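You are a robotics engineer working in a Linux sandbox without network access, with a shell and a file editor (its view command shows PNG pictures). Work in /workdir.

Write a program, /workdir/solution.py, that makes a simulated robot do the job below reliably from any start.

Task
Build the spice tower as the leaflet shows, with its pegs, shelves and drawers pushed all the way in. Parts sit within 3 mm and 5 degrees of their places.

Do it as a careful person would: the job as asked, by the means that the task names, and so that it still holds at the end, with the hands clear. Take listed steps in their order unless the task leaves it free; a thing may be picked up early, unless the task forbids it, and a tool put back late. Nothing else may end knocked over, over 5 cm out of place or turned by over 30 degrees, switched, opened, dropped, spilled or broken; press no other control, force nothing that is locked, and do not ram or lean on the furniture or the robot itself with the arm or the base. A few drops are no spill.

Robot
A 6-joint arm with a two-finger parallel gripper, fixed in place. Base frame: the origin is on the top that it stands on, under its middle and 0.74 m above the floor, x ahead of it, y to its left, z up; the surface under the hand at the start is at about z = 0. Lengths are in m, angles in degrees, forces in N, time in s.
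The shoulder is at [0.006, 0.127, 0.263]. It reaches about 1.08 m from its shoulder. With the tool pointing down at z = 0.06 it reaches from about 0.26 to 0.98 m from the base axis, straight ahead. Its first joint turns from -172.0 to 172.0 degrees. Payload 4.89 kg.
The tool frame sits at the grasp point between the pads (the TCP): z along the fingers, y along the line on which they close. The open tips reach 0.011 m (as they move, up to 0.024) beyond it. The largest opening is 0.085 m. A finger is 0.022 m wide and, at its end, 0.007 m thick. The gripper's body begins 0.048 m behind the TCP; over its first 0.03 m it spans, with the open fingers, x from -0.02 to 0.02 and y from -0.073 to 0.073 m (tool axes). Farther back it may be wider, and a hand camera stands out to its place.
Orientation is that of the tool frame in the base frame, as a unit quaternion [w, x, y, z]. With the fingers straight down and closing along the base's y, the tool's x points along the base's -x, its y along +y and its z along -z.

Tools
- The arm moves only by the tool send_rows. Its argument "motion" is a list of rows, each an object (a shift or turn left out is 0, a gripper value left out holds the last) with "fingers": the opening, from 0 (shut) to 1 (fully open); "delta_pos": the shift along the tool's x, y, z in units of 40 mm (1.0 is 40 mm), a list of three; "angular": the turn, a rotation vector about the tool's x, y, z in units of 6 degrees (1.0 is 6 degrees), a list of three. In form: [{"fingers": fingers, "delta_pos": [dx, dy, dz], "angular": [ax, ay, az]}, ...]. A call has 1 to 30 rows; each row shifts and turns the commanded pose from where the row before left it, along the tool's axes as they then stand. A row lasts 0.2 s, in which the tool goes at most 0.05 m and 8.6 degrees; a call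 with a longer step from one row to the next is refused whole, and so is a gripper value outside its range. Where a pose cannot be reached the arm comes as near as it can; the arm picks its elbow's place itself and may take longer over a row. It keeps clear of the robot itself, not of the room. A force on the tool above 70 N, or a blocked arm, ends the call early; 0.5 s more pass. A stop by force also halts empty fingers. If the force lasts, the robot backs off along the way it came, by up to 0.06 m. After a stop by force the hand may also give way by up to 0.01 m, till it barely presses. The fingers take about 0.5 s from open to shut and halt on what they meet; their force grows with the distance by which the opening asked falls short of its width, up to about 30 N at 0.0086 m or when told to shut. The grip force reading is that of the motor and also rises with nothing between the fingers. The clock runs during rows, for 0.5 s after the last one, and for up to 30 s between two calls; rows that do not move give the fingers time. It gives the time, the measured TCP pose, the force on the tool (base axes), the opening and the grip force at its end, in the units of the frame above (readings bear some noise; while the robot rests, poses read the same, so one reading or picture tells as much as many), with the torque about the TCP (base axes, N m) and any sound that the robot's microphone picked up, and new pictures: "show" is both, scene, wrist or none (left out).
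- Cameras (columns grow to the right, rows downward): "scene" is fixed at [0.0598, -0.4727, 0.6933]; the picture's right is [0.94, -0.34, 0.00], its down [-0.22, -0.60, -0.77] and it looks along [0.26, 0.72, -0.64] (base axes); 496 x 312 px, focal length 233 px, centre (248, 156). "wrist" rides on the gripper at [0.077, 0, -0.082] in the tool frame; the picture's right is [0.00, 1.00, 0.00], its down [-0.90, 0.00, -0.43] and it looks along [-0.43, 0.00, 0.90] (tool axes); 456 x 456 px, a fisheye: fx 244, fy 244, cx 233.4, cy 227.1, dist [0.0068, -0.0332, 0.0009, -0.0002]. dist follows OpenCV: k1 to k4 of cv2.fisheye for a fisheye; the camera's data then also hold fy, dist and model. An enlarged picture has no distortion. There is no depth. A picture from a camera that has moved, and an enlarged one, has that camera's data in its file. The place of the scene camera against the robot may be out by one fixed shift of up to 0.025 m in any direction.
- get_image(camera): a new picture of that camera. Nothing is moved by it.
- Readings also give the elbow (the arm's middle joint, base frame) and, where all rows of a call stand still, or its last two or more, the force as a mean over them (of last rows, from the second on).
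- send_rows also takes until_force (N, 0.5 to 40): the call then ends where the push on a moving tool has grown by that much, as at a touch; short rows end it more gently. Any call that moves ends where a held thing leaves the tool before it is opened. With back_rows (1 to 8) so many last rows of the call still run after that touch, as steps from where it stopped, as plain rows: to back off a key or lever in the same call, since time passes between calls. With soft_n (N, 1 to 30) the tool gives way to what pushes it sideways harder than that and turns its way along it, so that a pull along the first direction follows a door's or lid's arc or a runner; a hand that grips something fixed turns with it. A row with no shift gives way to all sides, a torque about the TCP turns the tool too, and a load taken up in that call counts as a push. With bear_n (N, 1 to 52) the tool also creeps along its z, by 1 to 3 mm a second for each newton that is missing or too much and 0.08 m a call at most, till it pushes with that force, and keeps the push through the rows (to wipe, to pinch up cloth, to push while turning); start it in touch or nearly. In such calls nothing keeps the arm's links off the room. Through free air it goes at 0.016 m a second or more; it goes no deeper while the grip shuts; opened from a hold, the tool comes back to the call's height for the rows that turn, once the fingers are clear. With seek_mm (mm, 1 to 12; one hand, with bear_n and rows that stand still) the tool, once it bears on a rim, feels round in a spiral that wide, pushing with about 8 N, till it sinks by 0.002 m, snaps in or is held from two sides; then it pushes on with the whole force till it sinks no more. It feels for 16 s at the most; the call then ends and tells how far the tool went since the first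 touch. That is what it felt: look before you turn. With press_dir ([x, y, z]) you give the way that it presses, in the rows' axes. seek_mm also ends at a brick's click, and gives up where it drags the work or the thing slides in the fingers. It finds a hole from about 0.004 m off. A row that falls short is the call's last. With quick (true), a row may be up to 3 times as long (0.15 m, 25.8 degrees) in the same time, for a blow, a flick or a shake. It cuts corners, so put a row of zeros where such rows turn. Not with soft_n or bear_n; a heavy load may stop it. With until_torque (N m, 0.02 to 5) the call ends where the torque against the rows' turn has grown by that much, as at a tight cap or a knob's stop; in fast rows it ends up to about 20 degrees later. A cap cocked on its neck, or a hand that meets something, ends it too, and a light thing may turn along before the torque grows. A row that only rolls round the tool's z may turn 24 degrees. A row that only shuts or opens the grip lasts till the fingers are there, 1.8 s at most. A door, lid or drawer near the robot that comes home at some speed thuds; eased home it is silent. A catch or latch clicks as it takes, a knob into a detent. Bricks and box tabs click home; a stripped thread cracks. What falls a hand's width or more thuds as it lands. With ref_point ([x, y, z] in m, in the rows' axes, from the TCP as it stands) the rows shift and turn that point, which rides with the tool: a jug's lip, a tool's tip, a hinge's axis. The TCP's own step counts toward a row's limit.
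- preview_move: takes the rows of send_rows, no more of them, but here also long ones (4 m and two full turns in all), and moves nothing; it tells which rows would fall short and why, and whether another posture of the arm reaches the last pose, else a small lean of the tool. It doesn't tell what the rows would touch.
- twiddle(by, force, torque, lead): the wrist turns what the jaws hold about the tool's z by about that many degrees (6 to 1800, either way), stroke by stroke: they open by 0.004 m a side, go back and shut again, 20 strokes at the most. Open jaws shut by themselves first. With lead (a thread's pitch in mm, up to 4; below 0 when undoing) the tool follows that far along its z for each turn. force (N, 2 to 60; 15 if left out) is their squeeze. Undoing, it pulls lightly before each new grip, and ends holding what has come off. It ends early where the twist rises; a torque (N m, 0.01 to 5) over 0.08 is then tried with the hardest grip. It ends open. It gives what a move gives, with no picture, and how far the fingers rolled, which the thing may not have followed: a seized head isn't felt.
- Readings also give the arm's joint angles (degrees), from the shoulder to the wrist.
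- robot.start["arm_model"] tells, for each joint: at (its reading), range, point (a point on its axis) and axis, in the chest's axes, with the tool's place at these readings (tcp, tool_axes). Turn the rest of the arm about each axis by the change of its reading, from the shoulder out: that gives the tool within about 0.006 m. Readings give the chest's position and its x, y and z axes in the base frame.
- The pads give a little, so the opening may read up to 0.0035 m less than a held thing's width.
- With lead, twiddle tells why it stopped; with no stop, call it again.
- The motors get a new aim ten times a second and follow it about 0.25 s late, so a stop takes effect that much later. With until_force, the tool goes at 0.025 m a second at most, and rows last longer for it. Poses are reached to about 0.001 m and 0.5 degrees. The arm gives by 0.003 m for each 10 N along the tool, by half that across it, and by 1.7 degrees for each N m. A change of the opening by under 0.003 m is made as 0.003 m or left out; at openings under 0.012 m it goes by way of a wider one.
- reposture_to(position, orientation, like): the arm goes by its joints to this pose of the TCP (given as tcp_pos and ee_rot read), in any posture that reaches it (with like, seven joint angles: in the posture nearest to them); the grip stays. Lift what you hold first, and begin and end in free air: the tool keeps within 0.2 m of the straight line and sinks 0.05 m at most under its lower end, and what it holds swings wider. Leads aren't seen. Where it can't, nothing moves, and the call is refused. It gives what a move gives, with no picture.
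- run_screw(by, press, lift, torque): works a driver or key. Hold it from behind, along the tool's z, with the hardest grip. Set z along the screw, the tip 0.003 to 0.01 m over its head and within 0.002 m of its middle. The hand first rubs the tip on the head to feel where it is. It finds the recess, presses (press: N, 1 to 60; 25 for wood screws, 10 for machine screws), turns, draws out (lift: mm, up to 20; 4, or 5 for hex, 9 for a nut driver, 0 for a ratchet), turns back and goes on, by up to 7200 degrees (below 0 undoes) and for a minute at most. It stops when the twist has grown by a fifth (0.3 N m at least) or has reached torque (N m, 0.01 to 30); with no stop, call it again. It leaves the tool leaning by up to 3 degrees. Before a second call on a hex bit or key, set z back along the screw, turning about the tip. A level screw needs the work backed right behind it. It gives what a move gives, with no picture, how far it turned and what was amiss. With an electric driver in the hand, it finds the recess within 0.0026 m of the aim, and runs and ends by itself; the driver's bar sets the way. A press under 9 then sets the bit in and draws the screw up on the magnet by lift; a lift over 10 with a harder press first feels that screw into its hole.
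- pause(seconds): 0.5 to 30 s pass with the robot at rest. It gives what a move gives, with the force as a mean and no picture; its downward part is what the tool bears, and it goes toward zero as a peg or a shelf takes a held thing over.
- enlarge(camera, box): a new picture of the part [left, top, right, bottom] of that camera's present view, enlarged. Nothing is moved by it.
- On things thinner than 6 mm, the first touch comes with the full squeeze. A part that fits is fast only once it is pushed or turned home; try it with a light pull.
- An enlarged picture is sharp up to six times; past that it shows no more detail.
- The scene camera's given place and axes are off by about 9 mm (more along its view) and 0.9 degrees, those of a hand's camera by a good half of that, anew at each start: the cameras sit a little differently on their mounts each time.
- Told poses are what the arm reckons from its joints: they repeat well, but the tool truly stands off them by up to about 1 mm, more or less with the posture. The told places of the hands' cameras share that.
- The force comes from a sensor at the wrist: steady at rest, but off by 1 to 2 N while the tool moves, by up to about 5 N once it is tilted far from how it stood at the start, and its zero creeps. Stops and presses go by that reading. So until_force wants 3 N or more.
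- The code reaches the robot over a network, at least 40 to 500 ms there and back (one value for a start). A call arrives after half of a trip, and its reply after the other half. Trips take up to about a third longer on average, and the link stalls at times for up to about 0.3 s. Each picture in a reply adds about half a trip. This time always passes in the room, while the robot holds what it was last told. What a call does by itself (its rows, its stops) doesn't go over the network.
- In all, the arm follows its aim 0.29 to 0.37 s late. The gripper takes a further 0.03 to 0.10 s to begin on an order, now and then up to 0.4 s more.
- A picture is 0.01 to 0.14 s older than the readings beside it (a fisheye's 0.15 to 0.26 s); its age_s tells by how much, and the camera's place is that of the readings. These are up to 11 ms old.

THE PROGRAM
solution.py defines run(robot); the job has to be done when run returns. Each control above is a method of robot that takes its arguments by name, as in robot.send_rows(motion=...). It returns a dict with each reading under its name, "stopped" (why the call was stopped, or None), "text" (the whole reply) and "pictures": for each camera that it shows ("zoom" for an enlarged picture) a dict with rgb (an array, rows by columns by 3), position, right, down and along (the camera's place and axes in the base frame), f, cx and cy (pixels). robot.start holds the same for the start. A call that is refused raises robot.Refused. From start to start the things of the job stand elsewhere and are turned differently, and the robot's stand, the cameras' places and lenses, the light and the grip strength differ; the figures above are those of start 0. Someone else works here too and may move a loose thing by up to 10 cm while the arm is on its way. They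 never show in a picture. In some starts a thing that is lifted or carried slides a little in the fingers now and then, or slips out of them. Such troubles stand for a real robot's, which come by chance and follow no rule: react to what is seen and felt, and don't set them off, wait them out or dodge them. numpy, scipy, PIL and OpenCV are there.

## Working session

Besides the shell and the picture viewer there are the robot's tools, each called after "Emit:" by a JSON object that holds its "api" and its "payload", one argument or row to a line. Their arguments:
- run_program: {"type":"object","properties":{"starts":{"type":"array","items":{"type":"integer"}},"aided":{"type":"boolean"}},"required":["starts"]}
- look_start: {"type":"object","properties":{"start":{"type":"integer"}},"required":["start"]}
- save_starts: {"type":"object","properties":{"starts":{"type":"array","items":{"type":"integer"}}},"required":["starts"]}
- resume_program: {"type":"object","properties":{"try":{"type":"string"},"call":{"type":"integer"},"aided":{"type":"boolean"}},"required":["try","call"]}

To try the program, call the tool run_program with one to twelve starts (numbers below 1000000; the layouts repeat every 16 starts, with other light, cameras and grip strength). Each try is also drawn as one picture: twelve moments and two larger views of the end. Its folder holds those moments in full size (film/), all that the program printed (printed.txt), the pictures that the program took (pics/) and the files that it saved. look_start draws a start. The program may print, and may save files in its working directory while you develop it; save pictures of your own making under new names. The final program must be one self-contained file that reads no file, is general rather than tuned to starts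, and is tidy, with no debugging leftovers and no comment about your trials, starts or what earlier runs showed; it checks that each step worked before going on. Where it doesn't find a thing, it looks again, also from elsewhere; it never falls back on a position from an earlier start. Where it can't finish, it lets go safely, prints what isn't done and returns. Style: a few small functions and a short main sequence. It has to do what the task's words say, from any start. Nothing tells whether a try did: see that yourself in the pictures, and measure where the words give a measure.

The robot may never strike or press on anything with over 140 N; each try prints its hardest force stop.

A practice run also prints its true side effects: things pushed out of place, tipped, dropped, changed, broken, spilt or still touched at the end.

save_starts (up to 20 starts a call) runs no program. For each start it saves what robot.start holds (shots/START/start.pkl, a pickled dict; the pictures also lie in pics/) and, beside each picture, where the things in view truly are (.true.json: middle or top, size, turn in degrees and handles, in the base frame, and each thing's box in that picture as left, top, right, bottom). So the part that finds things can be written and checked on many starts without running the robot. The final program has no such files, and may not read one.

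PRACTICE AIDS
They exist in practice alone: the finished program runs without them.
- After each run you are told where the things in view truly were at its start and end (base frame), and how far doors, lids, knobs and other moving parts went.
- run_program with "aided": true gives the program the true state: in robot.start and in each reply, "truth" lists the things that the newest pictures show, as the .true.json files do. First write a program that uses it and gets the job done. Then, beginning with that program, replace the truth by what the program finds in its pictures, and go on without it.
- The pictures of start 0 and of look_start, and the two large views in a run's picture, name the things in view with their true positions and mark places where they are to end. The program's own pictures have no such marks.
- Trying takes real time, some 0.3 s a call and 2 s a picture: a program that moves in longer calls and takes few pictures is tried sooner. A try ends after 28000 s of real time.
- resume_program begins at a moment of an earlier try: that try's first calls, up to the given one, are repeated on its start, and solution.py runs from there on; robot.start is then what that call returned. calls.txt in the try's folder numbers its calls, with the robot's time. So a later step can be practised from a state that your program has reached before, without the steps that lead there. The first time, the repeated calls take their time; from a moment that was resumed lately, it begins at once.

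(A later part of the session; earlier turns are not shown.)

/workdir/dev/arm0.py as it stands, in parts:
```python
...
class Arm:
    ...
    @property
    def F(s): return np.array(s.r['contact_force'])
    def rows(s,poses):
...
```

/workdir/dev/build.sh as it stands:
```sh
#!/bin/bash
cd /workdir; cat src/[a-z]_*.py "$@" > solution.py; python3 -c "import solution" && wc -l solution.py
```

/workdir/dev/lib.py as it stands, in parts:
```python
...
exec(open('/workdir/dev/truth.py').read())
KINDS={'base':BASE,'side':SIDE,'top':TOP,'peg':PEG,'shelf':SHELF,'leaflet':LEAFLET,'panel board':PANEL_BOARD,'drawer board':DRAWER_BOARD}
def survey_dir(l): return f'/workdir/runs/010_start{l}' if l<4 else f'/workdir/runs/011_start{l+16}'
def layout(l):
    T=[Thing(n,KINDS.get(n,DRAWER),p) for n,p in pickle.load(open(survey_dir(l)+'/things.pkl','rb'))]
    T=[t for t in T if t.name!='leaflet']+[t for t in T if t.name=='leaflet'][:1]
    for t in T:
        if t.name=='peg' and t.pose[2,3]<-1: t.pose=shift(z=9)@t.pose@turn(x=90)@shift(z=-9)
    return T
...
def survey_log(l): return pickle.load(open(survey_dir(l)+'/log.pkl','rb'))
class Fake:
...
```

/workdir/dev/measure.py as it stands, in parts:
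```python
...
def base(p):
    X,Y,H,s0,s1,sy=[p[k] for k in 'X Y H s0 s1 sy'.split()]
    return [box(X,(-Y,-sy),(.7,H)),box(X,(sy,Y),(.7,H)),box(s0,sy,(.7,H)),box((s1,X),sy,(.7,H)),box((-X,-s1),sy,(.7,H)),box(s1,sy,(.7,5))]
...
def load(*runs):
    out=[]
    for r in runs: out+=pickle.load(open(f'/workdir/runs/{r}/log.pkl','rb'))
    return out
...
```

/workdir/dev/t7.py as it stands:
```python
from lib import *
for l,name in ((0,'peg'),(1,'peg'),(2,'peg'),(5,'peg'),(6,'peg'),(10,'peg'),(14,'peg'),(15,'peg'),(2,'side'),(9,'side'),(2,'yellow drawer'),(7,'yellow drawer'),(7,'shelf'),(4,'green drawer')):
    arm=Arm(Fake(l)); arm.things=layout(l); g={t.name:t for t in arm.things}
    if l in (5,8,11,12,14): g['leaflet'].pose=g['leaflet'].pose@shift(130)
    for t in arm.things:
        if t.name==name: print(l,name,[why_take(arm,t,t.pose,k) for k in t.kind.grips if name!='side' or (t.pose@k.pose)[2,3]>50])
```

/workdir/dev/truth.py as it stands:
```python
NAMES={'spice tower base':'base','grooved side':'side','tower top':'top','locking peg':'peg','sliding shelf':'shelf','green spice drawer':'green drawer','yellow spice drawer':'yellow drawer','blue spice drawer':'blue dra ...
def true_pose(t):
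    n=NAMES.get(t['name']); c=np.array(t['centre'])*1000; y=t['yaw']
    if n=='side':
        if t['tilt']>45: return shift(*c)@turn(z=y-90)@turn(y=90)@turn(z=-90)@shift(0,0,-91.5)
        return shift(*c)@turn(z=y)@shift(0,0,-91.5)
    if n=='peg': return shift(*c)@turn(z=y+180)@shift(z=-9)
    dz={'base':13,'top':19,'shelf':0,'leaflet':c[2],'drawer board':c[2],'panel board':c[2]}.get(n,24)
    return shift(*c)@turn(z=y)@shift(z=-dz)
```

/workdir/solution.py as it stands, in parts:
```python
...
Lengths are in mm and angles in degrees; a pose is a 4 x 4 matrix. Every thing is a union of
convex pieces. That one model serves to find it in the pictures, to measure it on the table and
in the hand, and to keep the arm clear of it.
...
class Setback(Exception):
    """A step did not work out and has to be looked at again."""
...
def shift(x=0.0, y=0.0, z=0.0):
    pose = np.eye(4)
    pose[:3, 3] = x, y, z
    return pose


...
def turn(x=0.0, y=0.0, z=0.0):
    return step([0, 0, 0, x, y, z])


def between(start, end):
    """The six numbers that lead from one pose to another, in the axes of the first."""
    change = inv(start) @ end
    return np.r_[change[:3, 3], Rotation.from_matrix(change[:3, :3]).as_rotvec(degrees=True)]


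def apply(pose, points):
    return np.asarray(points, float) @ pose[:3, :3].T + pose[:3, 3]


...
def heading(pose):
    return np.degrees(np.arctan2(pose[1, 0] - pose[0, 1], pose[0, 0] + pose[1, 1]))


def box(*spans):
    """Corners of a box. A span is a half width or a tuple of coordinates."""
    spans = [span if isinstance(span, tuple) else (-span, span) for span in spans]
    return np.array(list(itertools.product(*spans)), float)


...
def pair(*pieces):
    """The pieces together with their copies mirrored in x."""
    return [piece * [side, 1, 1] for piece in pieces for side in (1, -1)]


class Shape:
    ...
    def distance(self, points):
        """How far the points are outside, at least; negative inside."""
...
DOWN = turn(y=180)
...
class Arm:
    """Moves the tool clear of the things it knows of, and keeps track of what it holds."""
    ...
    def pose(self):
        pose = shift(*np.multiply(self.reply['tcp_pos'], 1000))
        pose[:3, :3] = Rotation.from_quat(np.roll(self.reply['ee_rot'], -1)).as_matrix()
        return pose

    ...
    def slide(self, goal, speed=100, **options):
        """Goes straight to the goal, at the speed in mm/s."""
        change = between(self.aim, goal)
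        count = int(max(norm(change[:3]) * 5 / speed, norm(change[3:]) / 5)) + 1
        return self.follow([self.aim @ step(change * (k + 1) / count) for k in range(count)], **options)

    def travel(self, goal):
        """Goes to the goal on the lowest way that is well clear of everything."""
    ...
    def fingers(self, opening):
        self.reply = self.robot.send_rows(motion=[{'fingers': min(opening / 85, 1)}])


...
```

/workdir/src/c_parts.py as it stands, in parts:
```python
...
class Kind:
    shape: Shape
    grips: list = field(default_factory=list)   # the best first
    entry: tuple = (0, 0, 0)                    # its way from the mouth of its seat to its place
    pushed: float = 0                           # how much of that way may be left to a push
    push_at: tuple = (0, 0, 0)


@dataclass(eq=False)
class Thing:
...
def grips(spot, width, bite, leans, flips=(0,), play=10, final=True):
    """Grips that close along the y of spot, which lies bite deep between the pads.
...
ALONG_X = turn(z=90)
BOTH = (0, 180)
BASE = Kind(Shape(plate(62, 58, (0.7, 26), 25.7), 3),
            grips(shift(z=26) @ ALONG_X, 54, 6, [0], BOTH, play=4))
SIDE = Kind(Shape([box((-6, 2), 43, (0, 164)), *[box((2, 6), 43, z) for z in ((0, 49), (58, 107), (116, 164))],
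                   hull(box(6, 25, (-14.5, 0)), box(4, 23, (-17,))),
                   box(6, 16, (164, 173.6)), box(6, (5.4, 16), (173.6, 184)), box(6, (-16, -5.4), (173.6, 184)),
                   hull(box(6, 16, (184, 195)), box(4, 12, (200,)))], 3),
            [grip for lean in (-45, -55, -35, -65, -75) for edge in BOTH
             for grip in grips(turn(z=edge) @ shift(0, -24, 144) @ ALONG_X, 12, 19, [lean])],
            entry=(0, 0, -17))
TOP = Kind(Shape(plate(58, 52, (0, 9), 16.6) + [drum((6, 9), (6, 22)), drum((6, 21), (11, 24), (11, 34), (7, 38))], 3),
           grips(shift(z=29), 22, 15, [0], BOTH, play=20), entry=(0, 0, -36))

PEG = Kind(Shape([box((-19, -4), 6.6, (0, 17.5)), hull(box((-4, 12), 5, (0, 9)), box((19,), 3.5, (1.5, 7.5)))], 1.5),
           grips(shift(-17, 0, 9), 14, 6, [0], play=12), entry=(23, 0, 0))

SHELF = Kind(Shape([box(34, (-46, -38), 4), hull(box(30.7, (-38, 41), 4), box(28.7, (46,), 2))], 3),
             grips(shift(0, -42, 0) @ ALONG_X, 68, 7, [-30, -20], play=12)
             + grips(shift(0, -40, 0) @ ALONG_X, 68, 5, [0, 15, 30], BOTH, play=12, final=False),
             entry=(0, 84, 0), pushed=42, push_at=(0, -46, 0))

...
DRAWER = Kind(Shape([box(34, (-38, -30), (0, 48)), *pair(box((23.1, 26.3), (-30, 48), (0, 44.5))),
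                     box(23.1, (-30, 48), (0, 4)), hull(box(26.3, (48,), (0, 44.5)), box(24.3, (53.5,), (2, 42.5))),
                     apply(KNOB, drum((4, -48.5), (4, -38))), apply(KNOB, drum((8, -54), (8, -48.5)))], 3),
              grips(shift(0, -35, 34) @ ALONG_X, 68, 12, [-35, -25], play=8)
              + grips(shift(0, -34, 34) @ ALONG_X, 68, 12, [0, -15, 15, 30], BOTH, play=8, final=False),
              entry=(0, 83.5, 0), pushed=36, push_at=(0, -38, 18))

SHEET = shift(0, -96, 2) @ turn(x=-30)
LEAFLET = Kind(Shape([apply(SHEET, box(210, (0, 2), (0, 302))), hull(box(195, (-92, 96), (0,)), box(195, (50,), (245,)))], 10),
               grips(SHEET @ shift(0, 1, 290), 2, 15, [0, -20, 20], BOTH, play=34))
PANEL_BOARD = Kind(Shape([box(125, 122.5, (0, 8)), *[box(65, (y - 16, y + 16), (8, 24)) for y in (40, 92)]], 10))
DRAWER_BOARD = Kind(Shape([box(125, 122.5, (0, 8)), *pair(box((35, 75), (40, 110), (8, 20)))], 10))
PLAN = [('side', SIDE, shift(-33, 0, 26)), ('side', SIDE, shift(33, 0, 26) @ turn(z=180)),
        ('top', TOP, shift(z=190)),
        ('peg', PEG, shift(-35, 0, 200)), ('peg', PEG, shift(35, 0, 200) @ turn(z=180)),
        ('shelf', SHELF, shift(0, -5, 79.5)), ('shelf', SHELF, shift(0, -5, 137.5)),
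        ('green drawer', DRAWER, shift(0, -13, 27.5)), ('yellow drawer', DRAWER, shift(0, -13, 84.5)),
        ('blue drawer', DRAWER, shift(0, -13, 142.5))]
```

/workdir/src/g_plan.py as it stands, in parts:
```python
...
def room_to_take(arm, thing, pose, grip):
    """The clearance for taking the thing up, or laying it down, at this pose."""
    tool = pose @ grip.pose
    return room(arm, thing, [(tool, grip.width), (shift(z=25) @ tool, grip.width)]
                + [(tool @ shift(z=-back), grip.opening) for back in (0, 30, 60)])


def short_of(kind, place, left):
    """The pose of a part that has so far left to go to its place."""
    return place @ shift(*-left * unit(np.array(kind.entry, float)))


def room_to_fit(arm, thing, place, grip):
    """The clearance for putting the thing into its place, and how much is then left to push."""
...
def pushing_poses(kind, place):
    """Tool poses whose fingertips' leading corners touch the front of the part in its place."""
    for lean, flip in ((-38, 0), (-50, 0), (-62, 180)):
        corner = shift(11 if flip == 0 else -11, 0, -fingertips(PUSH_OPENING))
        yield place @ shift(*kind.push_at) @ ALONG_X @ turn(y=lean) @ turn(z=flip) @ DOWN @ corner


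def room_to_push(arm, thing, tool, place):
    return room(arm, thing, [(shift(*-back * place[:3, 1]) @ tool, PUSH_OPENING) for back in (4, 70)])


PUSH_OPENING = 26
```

```bash
cd /workdir && python3 - <<'E'
s=open('src/c_parts.py').read()
s=s.replace("@ ALONG_X, 12, 19, [lean])]","@ ALONG_X, 12, 17.5, [lean])]")
s=s.replace("grips(shift(z=29), 22, 15, [0], BOTH, play=20), entry","[grip for lean in (0, -15) for yaw in (0, 15, -15)\n            for grip in grips(shift(z=29) @ turn(z=yaw), 22, 13, [lean], BOTH, play=20)]\n           + [grip for yaw in range(0, 360, 45) for grip in grips(shift(z=29) @ turn(z=yaw), 22, 10, [-30], BOTH, 20, False)],\n           entry")
s=s.replace("grips(shift(-17, 0, 9), 14, 6, [0], play=12), entry=(23, 0, 0))","""grips(shift(-17, 0, 9), 14, 6, [0], BOTH, play=12) + grips(shift(-17, 0, 11), 14, 4, [-15], BOTH, play=12)
           + [grip for side in (1, -1) for grip in grips(shift(0, 0, 8) @ turn(x=80 * side) @ ALONG_X, 38, 3, [0], BOTH, 12, False)],
           entry=(23, 0, 0), rests=[shift(), shift(z=2.3) @ turn(x=20), shift(z=2.3) @ turn(x=-20)])""")
s=s.replace("""[0, -15, 15, 30], BOTH, play=8, final=False),""","""[0, -15, 15, 30], BOTH, play=8, final=False)
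              + grips(shift(0, -34, 38), 8, 8, [0, -20, 20, -35, 35], BOTH, play=14, final=False)
              + grips(shift(0, 30, 32) @ ALONG_X, 53, 12, [0, 20, 35, -20], BOTH, play=12, final=False),""")
s=s.replace("    push_at: tuple = (0, 0, 0)\n","    push_at: tuple = (0, 0, 0)\n    rests: list = field(default_factory=lambda: [shift()])   # how it may be let go to lie the right way up\n")
s=s.replace("entry=(0, 84, 0), pushed=42, push_at=(0, -46, 0))","entry=(0, 84, 0), pushed=42, push_at=(0, -46, 0), rests=[shift(z=4)])")
s=s.replace("grips(shift(0, -42, 0) @ ALONG_X, 68, 7, [-30, -20], play=12)","grips(shift(0, -39, 0) @ ALONG_X, 68, 7, [-30, -20], play=12) + grips(shift(0, -37, 2) @ ALONG_X, 68, 1, [-22], play=12)")
s=s.replace("grips(shift(0, -40, 0) @ ALONG_X, 68, 5, [0, 15, 30], BOTH, play=12, final=False)","grips(shift(0, -10, 0) @ ALONG_X, 61.4, 2.5, [0], BOTH, play=14, final=False)")
s=s.replace("*[box(65, (y - 16, y + 16), (8, 24)) for y in (40, 92)]","*pair(*[box((44, 60), (y - 15, y + 15), (8, 24)) for y in (40, 92)])")
open('src/c_parts.py','w').write(s)
E
cat >> src/g_plan.py <<'E'
def free_space(arm, thing, pose):
    """How far the thing, at this pose, is from all others."""
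    points = apply(pose, thing.kind.shape.points)
    return min(other.kind.shape.distance(apply(inv(other.pose), points)).min()
               for other in arm.things if other is not thing and other.pose is not None)


def fitting_grips(arm, thing, place):
    return [grip for grip in thing.kind.grips if grip.final and room_to_fit(arm, thing, place, grip)[0] > 0]


def taking_grips(arm, thing, pose, candidates):
    return (grip for grip in candidates if room_to_take(arm, thing, pose, grip) > 0)


def spare_places(arm, thing):
    """Poses on the boards' open halves where the thing could be laid down."""
    boards = [board for board in arm.things if board.name.endswith('board') and board.pose is not None]
    for board, x, yaw in itertools.product(boards, (55, 0, -55), range(0, 360, 30)):
        spot = board.pose @ shift(x, -55, 8) @ turn(z=yaw)
        if free_space(arm, thing, shift(z=12) @ spot @ thing.kind.rests[0]) > 10:
            yield spot


def regrip_plan(arm, thing, fitting):
    """A grip and a pose to lay the thing down in, from which it can be taken for fitting."""
    takers = list(taking_grips(arm, thing, thing.pose, thing.kind.grips))
    for final in fitting if takers else []:
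        for spot in spare_places(arm, thing):
            if room_to_take(arm, thing, spot @ thing.kind.rests[0], final) > 0:
                for rest in thing.kind.rests:
                    for grip in taking_grips(arm, thing, spot @ rest, takers):
                        return grip, spot @ rest
    raise Setback(f'there is no way to take the {thing.name}')


E
cat > src/h_job.py <<'E'
# ---------------------------------------------------------------- handling

def take(arm, eyes, thing, grip):
    """Closes the fingers on the thing and lifts it clear."""
    arm.fingers(grip.opening)
    arm.travel(thing.pose @ grip.pose @ shift(z=-60))
    eyes.confirm(thing)
    tool = thing.pose @ grip.pose
    arm.slide(tool @ shift(z=-35))
    if not arm.slide(tool, until_force=6) and norm(between(arm.pose, tool)[:3]) > 3:
        raise Setback(f'the fingers met something on their way to the {thing.name}')
    arm.fingers(0)
    if abs(arm.width - grip.width) > 3.5:
        raise Setback(f'the fingers missed the {thing.name}')
    arm.load, arm.hold = thing, inv(grip.pose)
    if not arm.slide(shift(z=25) @ arm.aim, 50):
        raise Setback(f'the {thing.name} could not be lifted')


def let_go(arm, opening):
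    if arm.load:
        arm.load.pose = arm.pose @ arm.hold
    arm.load = None
    arm.fingers(opening)
    arm.slide(arm.aim @ shift(z=-60), 70)


def lay_down(arm, eyes, pose, opening):
    """Sets the held thing down at the pose, feeling for the surface."""
    arm.travel(shift(z=25) @ pose @ inv(arm.hold))
    eyes.measure_hold()
    arm.slide(shift(z=8) @ pose @ inv(arm.hold))
    arm.slide(shift(z=-1) @ pose @ inv(arm.hold), 8, until_force=4)
    let_go(arm, opening)


def move(arm, eyes, thing, grip, pose):
    take(arm, eyes, thing, grip)
    lay_down(arm, eyes, pose, grip.opening)


def insert(arm, eyes, tower, place, grip):
    """Lines the held part up with its seat by sight and puts it in."""
    thing, length = arm.load, norm(arm.load.kind.entry)
    left = room_to_fit(arm, thing, tower.pose @ place, grip)[1]

    def tool(far):
        return short_of(thing.kind, tower.pose @ place, far) @ inv(arm.hold)

    arm.travel(tool(length + 40))
    eyes.measure_tower(tower)
    eyes.measure_hold()
    arm.slide(tool(length + 4), 50)
    eyes.measure_tower(tower)
    eyes.measure_hold()
    probe(arm, eyes, tool, length, left)
    let_go(arm, grip.opening)


def push_home(arm, eyes, tower, thing, place):
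    seat = tower.pose @ place
    tool = next((t for t in pushing_poses(thing.kind, seat) if room_to_push(arm, thing, t, seat) > 0), None)
    if tool is None:
        raise Setback(f'the {thing.name} cannot be reached for pushing')
    arm.fingers(PUSH_OPENING)
    arm.travel(shift(*-70 * seat[:3, 1]) @ tool)
    probe_push(arm, eyes, lambda far: shift(*-far * seat[:3, 1]) @ tool)
    arm.slide(shift(*-70 * seat[:3, 1]) @ tool)


E
cat > dev/x_phys.py <<'E'
import pickle
LENS=shift(77,0,-81)@turn(y=-25.5)
KINDS={'base':BASE,'side':SIDE,'top':TOP,'peg':PEG,'shelf':SHELF,'leaflet':LEAFLET,'panel board':PANEL_BOARD,'drawer board':DRAWER_BOARD}
np.set_printoptions(precision=1,suppress=True,linewidth=170)
def viewpoint(target,distance,yaw,slant):
    return shift(*target)@turn(z=yaw)@turn(y=-slant)@DOWN@shift(z=-distance)@turn(y=-10)@inv(LENS)
class Eyes:
    def __init__(s,arm): s.arm=arm; s.log=[]
    def snap(s,tag,box=None):
        arm=s.arm; robot=arm.robot
        r=robot.get_image(camera='wrist') if box is None else robot.enlarge(camera='wrist',box=box)
        s.log.append(dict(tag=tag,pic=r['pictures']['wrist' if box is None else 'zoom'],T=arm.pose,truth=r.get('truth'),w=arm.width,load=arm.load and arm.load.name,hold=arm.hold,things=[(t.name,t.pose) for t in arm.things])); s.truth=r['truth']
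    def show(s,*names):
        print('     ',[(NAMES[t['name']],(np.array(t['centre'])*1000).round().astype(int).tolist(),t['yaw'],t['tilt']) for t in s.truth if NAMES.get(t['name']) in names])
    def confirm(s,thing):
        s.snap('confirm '+thing.name); s.snap('confirm '+thing.name,[120,70,346,296])
        c=[true_pose(t) for t in s.truth if NAMES.get(t['name'])==thing.name]
        if c:
            p=min(c,key=lambda p:norm(p[:3,3]-thing.pose[:3,3])); d=between(thing.pose,p)
            if norm(d[:3])>1.2 or norm(d[3:])>1.2: print('  moved',thing.name,d); thing.pose=p
    def measure_hold(s): s.snap('hold '+s.arm.load.name,[120,90,346,316])
    def measure_tower(s,tower): s.snap('tower'); s.show('base',s.arm.load and s.arm.load.name)
def rep(arm,tag): print('  ',tag,'F',arm.reply['contact_force'],'err',between(arm.aim,arm.pose),arm.reply['stopped'] and arm.reply['stopped'][:40],arm.reply.get('sound',''))
def probe(arm,eyes,tool,length,left):
    for far in np.linspace(length-3,left,4):
        ok=arm.slide(tool(far),10,until_force=5); rep(arm,f'in {far:.0f}')
        if not ok: break
    eyes.snap('in'); eyes.show('base',arm.load.name)
def probe_push(arm,eyes,tool):
    eyes.snap('prepush'); eyes.show('base','shelf','green drawer','blue drawer','yellow drawer')
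    for far in (15,5,1,-1.5):
        ok=arm.slide(tool(far),20,until_force=6); rep(arm,f'push {far:.0f}')
    eyes.snap('pushed'); eyes.show('base','top')
def run(robot):
    arm=Arm(robot); eyes=Eyes(arm)
    arm.things=[Thing(n,KINDS.get(n,DRAWER),np.array(p)) for n,p in LAYOUTS[min(LAYOUTS,key=lambda k:norm(np.array(k)-robot.start['tcp_pos'][:2]))]]
    g={t.name:t for t in arm.things}; base=g['base']; done=[]
    arm.things.sort(key=lambda t:t.name!='panel board')
    a,b=g['panel board'].pose[:3,3],g['drawer board'].pose[:3,3]; yaw=np.degrees(np.arctan2(*(b-a)[1::-1]))
    site=shift(*(a+b)/2)@turn(z=yaw)@shift(0,-20)@turn(z=-90)
    try:
        arm.slide(shift(z=400-arm.aim[2,3])@arm.aim,200)
        if g['leaflet'].pose[0,3]<430:
            t=g['leaflet']; move(arm,eyes,t,next(taking_grips(arm,t,t.pose,t.kind.grips)),t.pose@shift(130)); eyes.snap('leaf'); eyes.show('leaflet'); print(t.pose[:3,3])
        move(arm,eyes,base,next(taking_grips(arm,base,site,taking_grips(arm,base,base.pose,BASE.grips))),site); print('base',base.pose[:3,3],heading(base.pose))
        base.pose=shift(*base.pose[:2,3])@turn(z=heading(base.pose))
        for name,kind,place in PLAN:
            print(name,arm.reply['time'])
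            t=[t for t in arm.things if t.name==name and t not in done][0]; done.append(t)
            fitting=fitting_grips(arm,t,base.pose@place)
            grip=next(taking_grips(arm,t,t.pose,fitting),None)
            if grip is None:
                k,p=regrip_plan(arm,t,fitting); print(' regrip',[i for i,x in enumerate(kind.grips) if x is k],p[:3,3],heading(p)); move(arm,eyes,t,k,p); t.pose=p; eyes.confirm(t); grip=next(taking_grips(arm,t,t.pose,fitting))
            take(arm,eyes,t,grip); insert(arm,eyes,base,place,grip)
            if kind.pushed: push_home(arm,eyes,base,t,place)
            t.pose=base.pose@place; eyes.snap('after '+name); eyes.show('base',name); print('      want',apply(t.pose,kind.shape.middle))
    except Exception as e:
        import traceback; traceback.print_exc(); print(repr(e))
    pickle.dump(eyes.log,open('log.pkl','wb'))
E
cd dev; python3 - <<'E'
from lib import *
D={tuple(Fake(l).start['tcp_pos'][:2]):[(t.name,t.pose.round(4).tolist()) for t in layout(l)] for l in (4,8,14)}
open('x_layouts.py','w').write('LAYOUTS='+repr(D)+'\n'); print(D.keys(), [survey_log(l)[0]['T'][:3,3] for l in (4,)])
E
cd ..; head -3 runs/011_start20/calls.txt | cut -c1-200; dev/build.sh dev/truth.py dev/x_layouts.py dev/x_phys.py
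```

```text
dict_keys([(0.0903, -0.5007), (0.6278, -0.1188), (0.5113, -0.0097)]) [array([618. , 165.6, 450.7])]
1 1.9 s send_rows
2 7.0 s send_rows
3 7.3 s get_image
612 solution.py
```

Emit:
{"api": "run_program", "payload": {
  "starts": [4,14],
  "aided": true
}}

```text
start 4: the program ran to its end; ended at 11 s after 7 calls; force stops 0; side effects: ch base is still touched; picture: runs/012_start4/film.png
truly, at the start (base frame, m): spice tower base middle [0.461, -0.468, 0.013], turned 130.0 degrees; grooved side middle [0.21, -0.388, 0.051], turned 90.0 degrees; locking peg middle [0.234, -0.515, 0.017], turned 21.0 degrees; sliding shelf middle [0.658, -0.374, 0.024], turned 3.0 degrees; grooved side middle [0.21, -0.44, 0.051], turned 90.0 degrees; locking peg middle [0.328, -0.554, 0.017], turned -63.0 degrees; sliding shelf middle [0.768, -0.368, 0.024], turned 3.0 degrees; tower top middle [0.146, -0.582, 0.027], turned -87.0 degrees; green spice drawer middle [0.721, -0.507, 0.032], turned 3.0 degrees; yellow spice drawer middle [0.885, -0.484, 0.028], turned 77.0 degrees; blue spice drawer middle [0.633, -0.512, 0.032], turned 3.0 degrees; lid middle [-0.26, -0.45, 0.27], turned -180.0 degrees; tower panel board middle [0.21, -0.48, 0.012], turned 0.0 degrees; water bottle middle [-0.26, -0.45, 0.167], turned -180.0 degrees
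truly, at the end (base frame, m): spice tower base middle [0.499, -0.434, 0.013], turned 131.0 degrees; grooved side middle [0.21, -0.388, 0.051], turned 90.0 degrees; locking peg middle [0.234, -0.515, 0.017], turned 21.0 degrees; sliding shelf middle [0.658, -0.374, 0.024], turned 3.0 degrees; grooved side middle [0.21, -0.44, 0.051], turned 90.0 degrees; locking peg middle [0.328, -0.554, 0.017], turned -63.0 degrees; sliding shelf middle [0.768, -0.368, 0.024], turned 3.0 degrees; tower top middle [0.146, -0.582, 0.027], turned -87.0 degrees; green spice drawer middle [0.721, -0.507, 0.032], turned 3.0 degrees; yellow spice drawer middle [0.885, -0.484, 0.028], turned 77.0 degrees; blue spice drawer middle [0.633, -0.512, 0.032], turned 3.0 degrees; tower panel board middle [0.21, -0.48, 0.012], turned 0.0 degrees; tower drawer board middle [0.717, -0.444, 0.01], turned 3.0 degrees; spice tower leaflet middle [0.464, -0.171, 0.133], turned 8.0 degrees
Traceback (most recent call last):
  File "solution.py", line 598, in run
    move(arm,eyes,base,next(taking_grips(arm,base,site,taking_grips(arm,base,base.pose,BASE.grips))),site); print('base',base.pose[:3,3],heading(base.pose))
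    ~~~~^^^^^^^^^^^^^^^^^^^^^^^^^^^^^^^^^^^^^^^^^^^^^^^^^^^^^^^^^^^^^^^^^^^^^^^^^^^^^^^^^^^^^^^^^^^^^^^^^^
  File "solution.py", line 511, in move
    take(arm, eyes, thing, grip)
    ~~~~^^^^^^^^^^^^^^^^^^^^^^^^
  File "solution.py", line 484, in take
    raise Setback(f'the fingers met something on their way to the {thing.name}')
<run_path>.Setback: the fingers met something on their way to the base
Setback('the fingers met something on their way to the base')

start 14: the program ran to its end; ended at 123 s after 86 calls; force stops 0; side effects: none; picture: runs/012_start14/film.png
truly, at the start (base frame, m): spice tower base middle [0.421, -0.412, 0.013], turned 63.0 degrees; grooved side middle [0.16, -0.388, 0.051], turned 90.0 degrees; locking peg middle [0.296, -0.57, 0.009], turned 80.0 degrees; sliding shelf middle [0.633, -0.377, 0.024], turned -6.0 degrees; grooved side middle [0.16, -0.44, 0.051], turned 90.0 degrees; locking peg middle [0.237, -0.565, 0.017], turned 0.0 degrees; sliding shelf middle [0.742, -0.389, 0.024], turned -6.0 degrees; tower top middle [0.064, -0.55, 0.027], turned 85.0 degrees; green spice drawer middle [0.673, -0.518, 0.032], turned -6.0 degrees; yellow spice drawer middle [0.785, -0.536, 0.032], turned -97.0 degrees; blue spice drawer middle [0.586, -0.509, 0.032], turned -6.0 degrees; spice tower leaflet middle [0.424, -0.182, 0.133], turned -6.0 degrees
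truly, at the end (base frame, m): spice tower base middle [0.422, -0.489, 0.013], turned -87.0 degrees; grooved side middle [0.42, -0.456, 0.118], turned 93.0 degrees; locking peg middle [0.296, -0.57, 0.009], turned 80.0 degrees; sliding shelf middle [0.633, -0.377, 0.024], turned -6.0 degrees; grooved side middle [0.423, -0.521, 0.118], turned -87.0 degrees; locking peg middle [0.237, -0.565, 0.017], turned 0.0 degrees; sliding shelf middle [0.742, -0.389, 0.024], turned -6.0 degrees; tower top middle [0.062, -0.557, 0.027], turned 85.0 degrees; green spice drawer middle [0.673, -0.518, 0.032], turned -6.0 degrees; yellow spice drawer middle [0.785, -0.536, 0.032], turned -97.0 degrees; blue spice drawer middle [0.586, -0.509, 0.032], turned -6.0 degrees; tower panel board middle [0.16, -0.481, 0.012], turned 0.0 degrees; water bottle middle [-0.31, -0.45, 0.167], turned -180.0 degrees
      [('leaflet', [554, -194, 133], -6.0, 0)]
[ 552.6 -195.5    0.7]
base [ 421.1 -487.6    0.5] -87.47939230699282
side 50.6
      [('base', [422, -488, 13], -88.0, 0), ('side', [419, -455, 174], 93.0, 0), ('side', [160, -440, 51], 90.0, 90)]
      [('base', [422, -488, 13], -88.0, 0), ('side', [419, -455, 138], 93.0, 0), ('side', [160, -440, 51], 90.0, 90)]
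   in 14 F [-0.1, 0.8, -1.1] err [ 0.1  0.1  0.7  0.3  0.1 -0.1] None 
   in 9 F [0.3, 0.7, -0.8] err [-0.2 -0.1  0.4  0.3  0.2 -0.1] None 
   in 5 F [-0.7, 0.7, -1.4] err [-0.6 -0.4  0.3  0.2  0.2 -0.2] None 
   in 0 F [-0.5, 0.0, -1.8] err [-0.5 -0.1  0.4  0.4  0.2 -0.1] None 
      [('base', [422, -489, 13], -87.0, 0), ('side', [420, -456, 118], 92.0, 0), ('side', [160, -440, 51], 90.0, 90)]
      [('base', [422, -489, 13], -87.0, 0), ('side', [420, -456, 118], 93.0, 0), ('side', [160, -440, 51], 90.0, 90)]
      want [ 419.6 -454.7  117.5]
side 75.9
      [('base', [422, -489, 13], -87.0, 0), ('side', [420, -456, 118], 93.0, 0), ('side', [423, -521, 174], -87.0, 0)]
      [('base', [422, -489, 13], -87.0, 0), ('side', [420, -456, 118], 93.0, 0), ('side', [423, -521, 138], -87.0, 0)]
   in 14 F [-0.1, 0.8, -0.3] err [ 0.3 -0.5 -0.4 -0.1 -0.3  0.1] None 
   in 9 F [0.1, 1.3, -0.1] err [ 0.7 -0.4 -0.6 -0.1 -0.3  0.1] None 
   in 5 F [-0.4, 0.4, -0.8] err [ 0.8 -0.2 -0.7 -0.1 -0.3  0.1] None 
   in 0 F [-1.1, 0.9, 3.3] err [ 0.1  0.  -0.8 -0.1 -0.3  0. ] None 
      [('base', [422, -489, 13], -87.0, 0), ('side', [420, -456, 118], 93.0, 0), ('side', [423, -521, 118], -87.0, 0)]
      [('base', [422, -489, 13], -87.0, 0), ('side', [420, -456, 118], 93.0, 0), ('side', [423, -521, 118], -87.0, 0)]
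      want [ 422.5 -520.6  117.5]
top 107.4
Traceback (most recent call last):
  File "solution.py", line 607, in run
    take(arm,eyes,t,grip); insert(arm,eyes,base,place,grip)
                           ~~~~~~^^^^^^^^^^^^^^^^^^^^^^^^^^
  File "solution.py", line 523, in insert
    arm.travel(tool(length + 40))
    ~~~~~~~~~~^^^^^^^^^^^^^^^^^^^
  File "solution.py", line 359, in travel
    raise Setback(f"the arm was stopped on its way: {self.reply['stopped']}")
<run_path>.Setback: the arm was stopped on its way: stopped in row 5: the held thing left the tool; the commanded pose is now the measured one
Setback('the arm was stopped on its way: stopped in row 5: the held thing left the tool; the commanded pose is now the measured one')
```

```bash
cd /workdir
python3 - <<'E'
s=open('dev/x_phys.py').read()
a=s.index("    try:\n        arm.slide(shift(z=400")
s=s[:a]+'''    def retry(t,f):
        for k in range(4):
            try: return f()
            except Setback as e:
                print('  SETBACK',e,arm.reply['time'])
                if arm.load and arm.width>3: raise
                arm.load=None; arm.slide(shift(z=60)@arm.aim); arm.fingers(60); eyes.confirm(t); eyes.show(t.name)
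    def part(t,kind,place):
        fitting=fitting_grips(arm,t,base.pose@place)
        grip=next(taking_grips(arm,t,t.pose,fitting),None)
        if grip is None:
            k,p=regrip_plan(arm,t,fitting); print(' regrip',[i for i,x in enumerate(kind.grips) if x is k],p[:3,3],heading(p)); move(arm,eyes,t,k,p); t.pose=p; eyes.confirm(t); grip=next(taking_grips(arm,t,t.pose,fitting))
        print(' grip',[i for i,x in enumerate(kind.grips) if x is grip])
        take(arm,eyes,t,grip); insert(arm,eyes,base,place,grip)
        if kind.pushed: push_home(arm,eyes,base,t,place)
    try:
        arm.slide(shift(z=400-arm.aim[2,3])@arm.aim,200)
        if g['leaflet'].pose[0,3]<430:
            t=g['leaflet']; move(arm,eyes,t,next(taking_grips(arm,t,t.pose,t.kind.grips)),t.pose@shift(130))
        retry(base,lambda:move(arm,eyes,base,next(taking_grips(arm,base,site,taking_grips(arm,base,base.pose,BASE.grips))),site))
        base.pose=shift(*base.pose[:2,3])@turn(z=heading(base.pose)); print('base',base.pose[:3,3],heading(base.pose))
        for name,kind,place in PLAN:
            print(name,arm.reply['time'])
            t=[t for t in arm.things if t.name==name and t not in done][0]; done.append(t)
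            retry(t,lambda:part(t,kind,place))
            t.pose=base.pose@place; eyes.snap('after '+name); eyes.show('base',name); print('      want',apply(t.pose,kind.shape.middle))
    except Exception as e:
        import traceback; traceback.print_exc(limit=-2); print(repr(e))
    pickle.dump(eyes.log,open('log.pkl','wb'))
'''
s=s.replace("eyes.snap('tower'); s.show","eyes.snap('tower'); #s.show").replace("s.snap('tower'); s.show('base',s.arm.load and s.arm.load.name)","s.snap('tower')")
s=s.replace("def rep(arm,tag): print('  ',tag,'F',arm.reply['contact_force'],'err',between(arm.aim,arm.pose),arm.reply['stopped'] and arm.reply['stopped'][:40],arm.reply.get('sound',''))","def rep(arm,tag): print('  ',tag,arm.reply['contact_force'],(arm.reply['stopped'] or '')[:30],arm.reply.get('sound',''),end=';')")
open('dev/x_phys.py','w').write(s)
E
dev/build.sh dev/truth.py dev/x_layouts.py dev/x_phys.py
```

```text
622 solution.py
```

Emit:
{"api": "run_program", "payload": {
  "starts": [4,14],
  "aided": true
}}

```text
start 4: the program ran to its end; ended at 462 s after 320 calls; force stops 0; side effects: none; picture: runs/013_start4/film.png
truly, at the start (base frame, m): spice tower base middle [0.461, -0.468, 0.013], turned 130.0 degrees; grooved side middle [0.21, -0.388, 0.051], turned 90.0 degrees; locking peg middle [0.234, -0.515, 0.017], turned 21.0 degrees; sliding shelf middle [0.658, -0.374, 0.024], turned 3.0 degrees; grooved side middle [0.21, -0.44, 0.051], turned 90.0 degrees; locking peg middle [0.328, -0.554, 0.017], turned -63.0 degrees; sliding shelf middle [0.768, -0.368, 0.024], turned 3.0 degrees; tower top middle [0.146, -0.582, 0.027], turned -87.0 degrees; green spice drawer middle [0.721, -0.507, 0.032], turned 3.0 degrees;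 yellow spice drawer middle [0.885, -0.484, 0.028], turned 77.0 degrees; blue spice drawer middle [0.633, -0.512, 0.032], turned 3.0 degrees; lid middle [-0.26, -0.45, 0.27], turned -180.0 degrees; tower panel board middle [0.21, -0.48, 0.012], turned 0.0 degrees; water bottle middle [-0.26, -0.45, 0.167], turned -180.0 degrees
truly, at the end (base frame, m): spice tower base middle [0.466, -0.482, 0.013], turned -86.0 degrees; grooved side middle [0.464, -0.449, 0.118], turned 94.0 degrees; locking peg middle [0.463, -0.439, 0.209], turned 91.0 degrees; sliding shelf middle [0.454, -0.483, 0.079], turned -85.0 degrees; grooved side middle [0.469, -0.515, 0.118], turned -86.0 degrees; locking peg middle [0.469, -0.529, 0.209], turned -90.0 degrees; sliding shelf middle [0.318, -0.444, 0.012], turned -141.0 degrees; tower top middle [0.466, -0.482, 0.209], turned -86.0 degrees; green spice drawer middle [0.449, -0.483, 0.05], turned -85.0 degrees; yellow spice drawer middle [0.452, -0.483, 0.107], turned -86.0 degrees; blue spice drawer middle [0.45, -0.484, 0.153], turned -86.0 degrees; tower panel board middle [0.21, -0.48, 0.012], turned 0.0 degrees; spice tower leaflet middle [0.464, -0.171, 0.133], turned 8.0 degrees; tower drawer board middle [0.717, -0.444, 0.01], turned 3.0 degrees
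   in 80 [1.8, 0.6, -0.9]  ;   in 58 [1.8, 0.8, -1.0]  ;   in 36 [1.5, 0.4, -0.5]  ;   in 14 [1.5, 0.8, -0.1]  ;      [('base', [466, -482, 13], -86.0, 0), ('green drawer', [436, -484, 50], -86.0, 0)]
      [('base', [466, -482, 13], -86.0, 0), ('shelf', [453, -484, 79], -85.0, 0), ('shelf', [318, -444, 12], -141.0, 180), ('green drawer', [436, -484, 50], -86.0, 0), ('yellow drawer', [885, -484, 28], 77.0, 7), ('blue drawer', [633, -512, 32], 3.0, 0)]
   push 15 [1.9, 0.8, 0.0]  ;   push 5 [1.9, 0.4, -0.1]  ;   push 1 [2.0, 0.6, 0.0]  ;   push -2 [1.5, 0.6, 0.0]  ;      [('base', [466, -482, 13], -86.0, 0), ('top', [466, -483, 209], -86.0, 0)]
      [('base', [466, -482, 13], -86.0, 0), ('green drawer', [449, -483, 50], -85.0, 0)]
      want [ 451.6 -483.2   51.5]
yellow drawer 342.0
 regrip [8] [ 265. -535.    8.] 29.999999999999996
  moved yellow drawer [-1.9 -1.2  0.   0.   0.   0. ]
 grip [0]
   in 80 [2.0, 0.8, -0.8]  ;   in 58 [1.8, 0.5, -1.2]  ;   in 36 [1.4, 0.4, 0.0]  ;   in 14 [1.2, 0.5, 0.4]  ;      [('base', [466, -482, 13], -86.0, 0), ('yellow drawer', [437, -484, 107], -85.0, 0)]
      [('base', [466, -482, 13], -86.0, 0), ('shelf', [454, -483, 79], -85.0, 0), ('shelf', [318, -444, 12], -141.0, 180), ('green drawer', [449, -483, 50], -85.0, 0), ('yellow drawer', [437, -484, 107], -85.0, 0), ('blue drawer', [633, -512, 32], 3.0, 0)]
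   push 15 [2.2, 0.8, 0.0]  ;   push 5 [2.2, 0.2, -0.1]  ;   push 1 [2.3, 0.6, -0.3]  ;   push -2 [1.9, 1.0, -0.3]  ;      [('base', [466, -482, 13], -86.0, 0), ('top', [466, -483, 209], -86.0, 0)]
      [('base', [466, -482, 13], -86.0, 0), ('yellow drawer', [451, -483, 107], -86.0, 0)]
      want [ 451.6 -483.2  108.5]
blue drawer 419.1
 grip [1]
   in 80 [1.4, 0.5, -1.1]  ;   in 58 [1.6, 0.9, -1.0]  ;   in 36 [1.3, 1.1, -1.3]  ;   in 14 [1.4, 1.2, -0.9]  ;      [('base', [466, -482, 13], -86.0, 0), ('blue drawer', [440, -484, 167], -85.0, 0)]
      [('base', [466, -482, 13], -86.0, 0), ('shelf', [454, -483, 79], -85.0, 0), ('shelf', [318, -444, 12], -141.0, 180), ('green drawer', [449, -483, 50], -85.0, 0), ('yellow drawer', [451, -483, 107], -86.0, 0), ('blue drawer', [439, -484, 153], -85.0, 3)]
   push 15 [2.3, 0.6, -0.2]  ;   push 5 [2.0, 0.7, 0.0]  ;   push 1 [0.1, 0.7, 0.0]  ;   push -2 [-0.1, 0.6, 0.4]  ;      [('base', [466, -482, 13], -86.0, 0), ('top', [468, -482, 209], -86.0, 1)]
      [('base', [466, -482, 13], -86.0, 0), ('blue drawer', [450, -484, 153], -86.0, 3)]
      want [ 451.6 -483.2  166.5]

start 14: the program ran to its end; ended at 467 s after 324 calls; force stops 0; side effects: none; picture: runs/013_start14/film.png
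truly, at the start (base frame, m): spice tower base middle [0.421, -0.412, 0.013], turned 63.0 degrees; grooved side middle [0.16, -0.388, 0.051], turned 90.0 degrees; locking peg middle [0.296, -0.57, 0.009], turned 80.0 degrees; sliding shelf middle [0.633, -0.377, 0.024], turned -6.0 degrees; grooved side middle [0.16, -0.44, 0.051], turned 90.0 degrees; locking peg middle [0.237, -0.565, 0.017], turned 0.0 degrees; sliding shelf middle [0.742, -0.389, 0.024], turned -6.0 degrees; tower top middle [0.064, -0.55, 0.027], turned 85.0 degrees; green spice drawer middle [0.673, -0.518, 0.032], turned -6.0 degrees; yellow spice drawer middle [0.785, -0.536, 0.032], turned -97.0 degrees; blue spice drawer middle [0.586, -0.509, 0.032], turned -6.0 degrees; spice tower leaflet middle [0.424, -0.182, 0.133], turned -6.0 degrees
truly, at the end (base frame, m): spice tower base middle [0.489, -0.492, 0.013], turned -101.0 degrees; grooved side middle [0.495, -0.46, 0.118], turned 79.0 degrees; locking peg middle [0.296, -0.57, 0.009], turned 80.0 degrees; sliding shelf middle [0.41, -0.481, 0.023], turned -88.0 degrees; grooved side middle [0.483, -0.525, 0.118], turned -101.0 degrees; locking peg middle [0.48, -0.537, 0.209], turned -107.0 degrees; sliding shelf middle [0.457, -0.487, 0.137], turned -99.0 degrees; tower top middle [0.489, -0.492, 0.209], turned -101.0 degrees; green spice drawer middle [0.373, -0.476, 0.037], turned -88.0 degrees; yellow spice drawer middle [0.362, -0.482, 0.08], turned -88.0 degrees; blue spice drawer middle [0.349, -0.494, 0.123], turned -92.0 degrees; tower panel board middle [0.159, -0.48, 0.012], turned 0.0 degrees; spice tower leaflet middle [0.553, -0.195, 0.133], turned -6.0 degrees; tower drawer board middle [0.682, -0.456, 0.01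], turned -6.0 degrees
[336, -492, 39], -89.0, 30), ('yellow drawer', [785, -536, 32], -97.0, 0), ('blue drawer', [586, -509, 32], -6.0, 0)]
   push 15 [-0.2, 0.3, -0.6] stopped in row 9: the force on ;   push 5 [-0.4, 0.3, 0.8] stopped in row 7: the force on ;   push 1 [-1.0, 0.5, 0.7] stopped in row 6: the force on ;   push -2 [-0.5, 0.5, 1.7] stopped in row 3: the force on ;      [('base', [488, -491, 13], -102.0, 0), ('top', [488, -491, 209], -102.0, 0)]
      [('base', [488, -491, 13], -102.0, 0), ('green drawer', [374, -481, 37], -85.0, 27)]
      want [ 408.1 -488.1   51.5]
yellow drawer 342.0
 regrip [2] [ 215. -535.    8.] 29.999999999999996
  moved yellow drawer [-2.1  2.4  0.   0.   0.   2. ]
 grip [0]
   in 80 [0.1, 0.6, -0.1]  ;   in 58 [-0.1, 0.0, -0.9]  ;   in 36 [-0.1, -0.5, -0.7]  ;   in 14 [-0.4, 0.8, -1.2] stopped in row 9: the force on ;      [('base', [489, -492, 13], -101.0, 0), ('yellow drawer', [386, -488, 107], -88.0, 0)]
      [('base', [489, -492, 13], -101.0, 0), ('shelf', [409, -482, 22], -88.0, 22), ('shelf', [452, -486, 137], -100.0, 0), ('green drawer', [367, -480, 36], -94.0, 22), ('yellow drawer', [357, -485, 79], -94.0, 22), ('blue drawer', [587, -509, 32], -6.0, 0)]
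   push 15 [-0.5, -0.7, 0.2] stopped in row 12: the force o ;   push 5 [0.3, 0.5, -1.1] stopped in row 4: the force on ;   push 1 [-0.2, 0.5, 1.5] stopped in row 3: the force on ;   push -2 [-1.5, -0.6, 1.2] stopped in row 3: the force on ;      [('base', [489, -492, 13], -101.0, 0), ('top', [489, -492, 209], -101.0, 0)]
      [('base', [489, -492, 13], -101.0, 0), ('yellow drawer', [362, -481, 80], -88.0, 26)]
      want [ 408.1 -488.1  108.5]
blue drawer 420.7
 grip [0]
   in 80 [-0.1, 0.6, -1.0]  ;   in 58 [-0.3, 0.5, -1.5]  ;   in 36 [-0.1, 0.0, 0.0]  ;   in 14 [-3.5, 0.1, 1.1] stopped in row 11: the force o ;      [('base', [489, -492, 13], -101.0, 0), ('blue drawer', [389, -490, 166], -89.0, 0)]
      [('base', [489, -492, 13], -101.0, 0), ('shelf', [410, -481, 23], -88.0, 25), ('shelf', [455, -486, 137], -99.0, 0), ('green drawer', [373, -476, 37], -88.0, 25), ('yellow drawer', [362, -482, 80], -88.0, 25), ('blue drawer', [349, -492, 124], -98.0, 34)]
   push 15 [0.7, -0.3, 0.2]  ;   push 5 [0.9, -0.1, -0.2]  ;   push 1 [-0.5, 0.9, -1.0]  ;   push -2 [-0.3, 0.4, -0.9]  ;      [('base', [489, -492, 13], -101.0, 0), ('top', [489, -492, 209], -101.0, 0)]
      [('base', [489, -492, 13], -101.0, 0), ('blue drawer', [349, -494, 123], -92.0, 29)]
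      want [ 408.1 -488.1  166.5]
```

```bash
cd /workdir
head -48 runs/013_start4/printed.txt | cut -c1-330
```

```text
base [ 464.8 -482.2    0. ] -85.75780720667709
side 24.8
 grip [0]
   in 14 [2.8, -0.1, -0.6]  ;   in 9 [2.5, 0.1, -0.9]  ;   in 5 [3.1, -0.6, -1.1]  ;   in 0 [2.6, -0.3, -0.3]  ;      [('base', [465, -482, 13], -86.0, 0), ('side', [462, -449, 118], 94.0, 0), ('side', [210, -440, 51], 90.0, 90)]
      [('base', [465, -482, 13], -86.0, 0), ('side', [462, -449, 118], 94.0, 0), ('side', [210, -440, 51], 90.0, 90)]
      want [ 462.4 -449.3  117.5]
side 49.2
 grip [6]
   in 14 [-4.9, -4.1, 0.8]  ;   in 9 [-4.6, -3.2, 0.7]  ;   in 5 [-4.2, -3.4, 0.5]  ;   in 0 [-4.0, -3.4, 2.7]  ;      [('base', [465, -482, 13], -86.0, 0), ('side', [462, -449, 118], 94.0, 0), ('side', [468, -515, 118], -86.0, 0)]
      [('base', [465, -482, 13], -86.0, 0), ('side', [462, -449, 118], 94.0, 0), ('side', [468, -515, 118], -86.0, 0)]
      want [ 467.2 -515.1  117.5]
top 79.0
 grip [0]
   in 33 [0.1, -0.1, -0.5]  ;   in 22 [0.2, 0.0, -0.5]  ;   in 11 [-0.3, 0.4, -0.3]  ;   in 0 [0.1, 0.1, -0.7]  ;      [('base', [465, -482, 13], -86.0, 0), ('top', [465, -483, 210], -85.0, 0)]
      [('base', [465, -482, 13], -86.0, 0), ('top', [465, -483, 209], -85.0, 0)]
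      want [ 464.8 -482.2  209. ]
peg 108.1
 grip [0]
   in 20 [-0.5, 1.4, 2.9]  ;   in 13 [-1.0, 1.7, 3.1]  ;   in 7 [0.1, 4.6, 5.5]  ;   in 0 [-0.3, 0.2, -1.8] stopped in row 4: the force on ;      [('base', [465, -482, 13], -86.0, 0), ('peg', [463, -444, 211], 94.0, 0), ('peg', [328, -554, 17], -63.0, 0)]
      [('base', [465, -482, 13], -86.0, 0), ('peg', [462, -442, 209], 93.0, 0), ('peg', [328, -554, 17], -63.0, 0)]
      want [ 462.2 -447.3  208.8]
peg 134.6
 grip [0]
   in 20 [-0.5, -1.0, 2.6]  ;   in 13 [-0.3, -1.3, 2.6]  ;   in 7 [1.1, -1.3, 2.6]  ;   in 0 [1.0, -1.5, 3.2]  ;      [('base', [465, -482, 13], -86.0, 0), ('peg', [461, -434, 209], 94.0, 0), ('peg', [467, -518, 209], -86.0, 0)]
      [('base', [465, -482, 13], -86.0, 0), ('peg', [462, -442, 209], 94.0, 0), ('peg', [468, -524, 209], -87.0, 0)]
      want [ 467.4 -517.1  208.8]
shelf 176.8
 grip [1]
   in 81 [-2.5, -0.1, 0.6]  ;   in 62 [1.3, 0.7, -0.7]  ;   in 44 [1.1, 0.8, -0.2]  ;   in 25 [1.3, 0.3, -0.4]  ;      [('base', [465, -482, 13], -86.0, 0), ('shelf', [432, -485, 80], -87.0, 0), ('shelf', [768, -368, 24], 3.0, 0)]
      [('base', [465, -482, 13], -86.0, 0), ('shelf', [432, -485, 79], -87.0, 0), ('shelf', [768, -368, 24], 3.0, 0), ('green drawer', [721, -507, 32], 3.0, 0), ('yellow drawer', [885, -484, 28], 77.0, 7), ('blue drawer', [633, -512, 32], 3.0, 0)]
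   push 15 [2.1, 0.2, 0.3]  ;   push 5 [2.5, 0.2, 0.1]  ;   push 1 [2.2, 0.1, -0.2]  ;   push -2 [2.3, 0.1, 0.0]  ;      [('base', [465, -482, 13], -86.0, 0), ('top', [466, -482, 209], -86.0, 0)]
      [('base', [465, -482, 13], -86.0, 0), ('shelf', [459, -482, 79], -86.0, 0), ('shelf', [768, -368, 24], 3.0, 0)]
      want [ 459.8 -482.6   79.5]
shelf 219.4
 grip [1]
   in 81 [1.4, 0.5, -0.2]  ;   in 60 [-0.8, 0.4, 0.7]  ;   in 38 [-0.1, 0.5, 0.6]  ;   in 17 [0.6, 0.8, 0.5]  ;      [('base', [473, -482, 29], -86.0, 19), ('shelf', [495, -480, 95], -86.0, 23), ('shelf', [438, -486, 149], -88.0, 18)]
      [('base', [466, -482, 13], -86.0, 0), ('shelf', [453, -484, 79], -85.0, 0), ('shelf', [318, -444, 12], -141.0, 180), ('green drawer', [721, -507, 32], 3.0, 0), ('yellow drawer', [885, -484, 28], 77.0, 7), ('blue drawer', [633, -512, 32], 3.0, 0)]
   push 15 [2.6, 0.5, 0.0]  ;   push 5 [2.5, 0.6, 0.1]  ;   push 1 [2.3, 0.5, 0.0]  ;   push -2 [2.6, 0.8, -0.2]  ;      [('base', [466, -482, 13], -86.0, 0), ('top', [466, -483, 209], -86.0, 0)]
      [('base', [466, -482, 13], -86.0, 0), ('shelf', [453, -484, 79], -85.0, 0), ('shelf', [318, -444, 12], -141.0, 180)]
      want [ 459.8 -482.6  137.5]
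green drawer 264.7
 regrip [2] [ 265. -535.    8.] 29.999999999999996
  moved green drawer [-2.2  0.1  0.   0.   0.  -1. ]
 grip [0]
   in 80 [1.8, 0.6, -0.9]  ;   in 58 [1.8, 0.8, -1.0]  ;   in 36 [1.5, 0.4, -0.5]  ;   in 14 [1.5, 0.8, -0.1]  ;      [('base', [466, -482, 13], -86.0, 0), ('green drawer', [436, -484, 50], -86.0, 0)]
      [('base', [466, -482, 13], -86.0, 0), ('shelf', [453, -484, 79], -85.0, 0), ('shelf', [318, -444, 12], -141.0, 180), ('green drawer', [436, -484, 50], -86.0, 0), ('yellow drawer', [885, -484, 28], 77.0, 7), ('blue drawer', [633, -512, 32], 3.0, 0)]
   push 15 [1.9, 0.8, 0.0]  ;   push 5 [1.9, 0.4, -0.1]  ;   push 1 [2.0, 0.6, 0.0]  ;   push -2 [1.5, 0.6, 0.0]  ;      [('base', [466, -482, 13], -86.0, 0), ('top', [466, -483, 209], -86.0, 0)]
      [('base', [466, -482, 13], -86.0, 0), ('green drawer', [449, -483, 50], -85.0, 0)]
```

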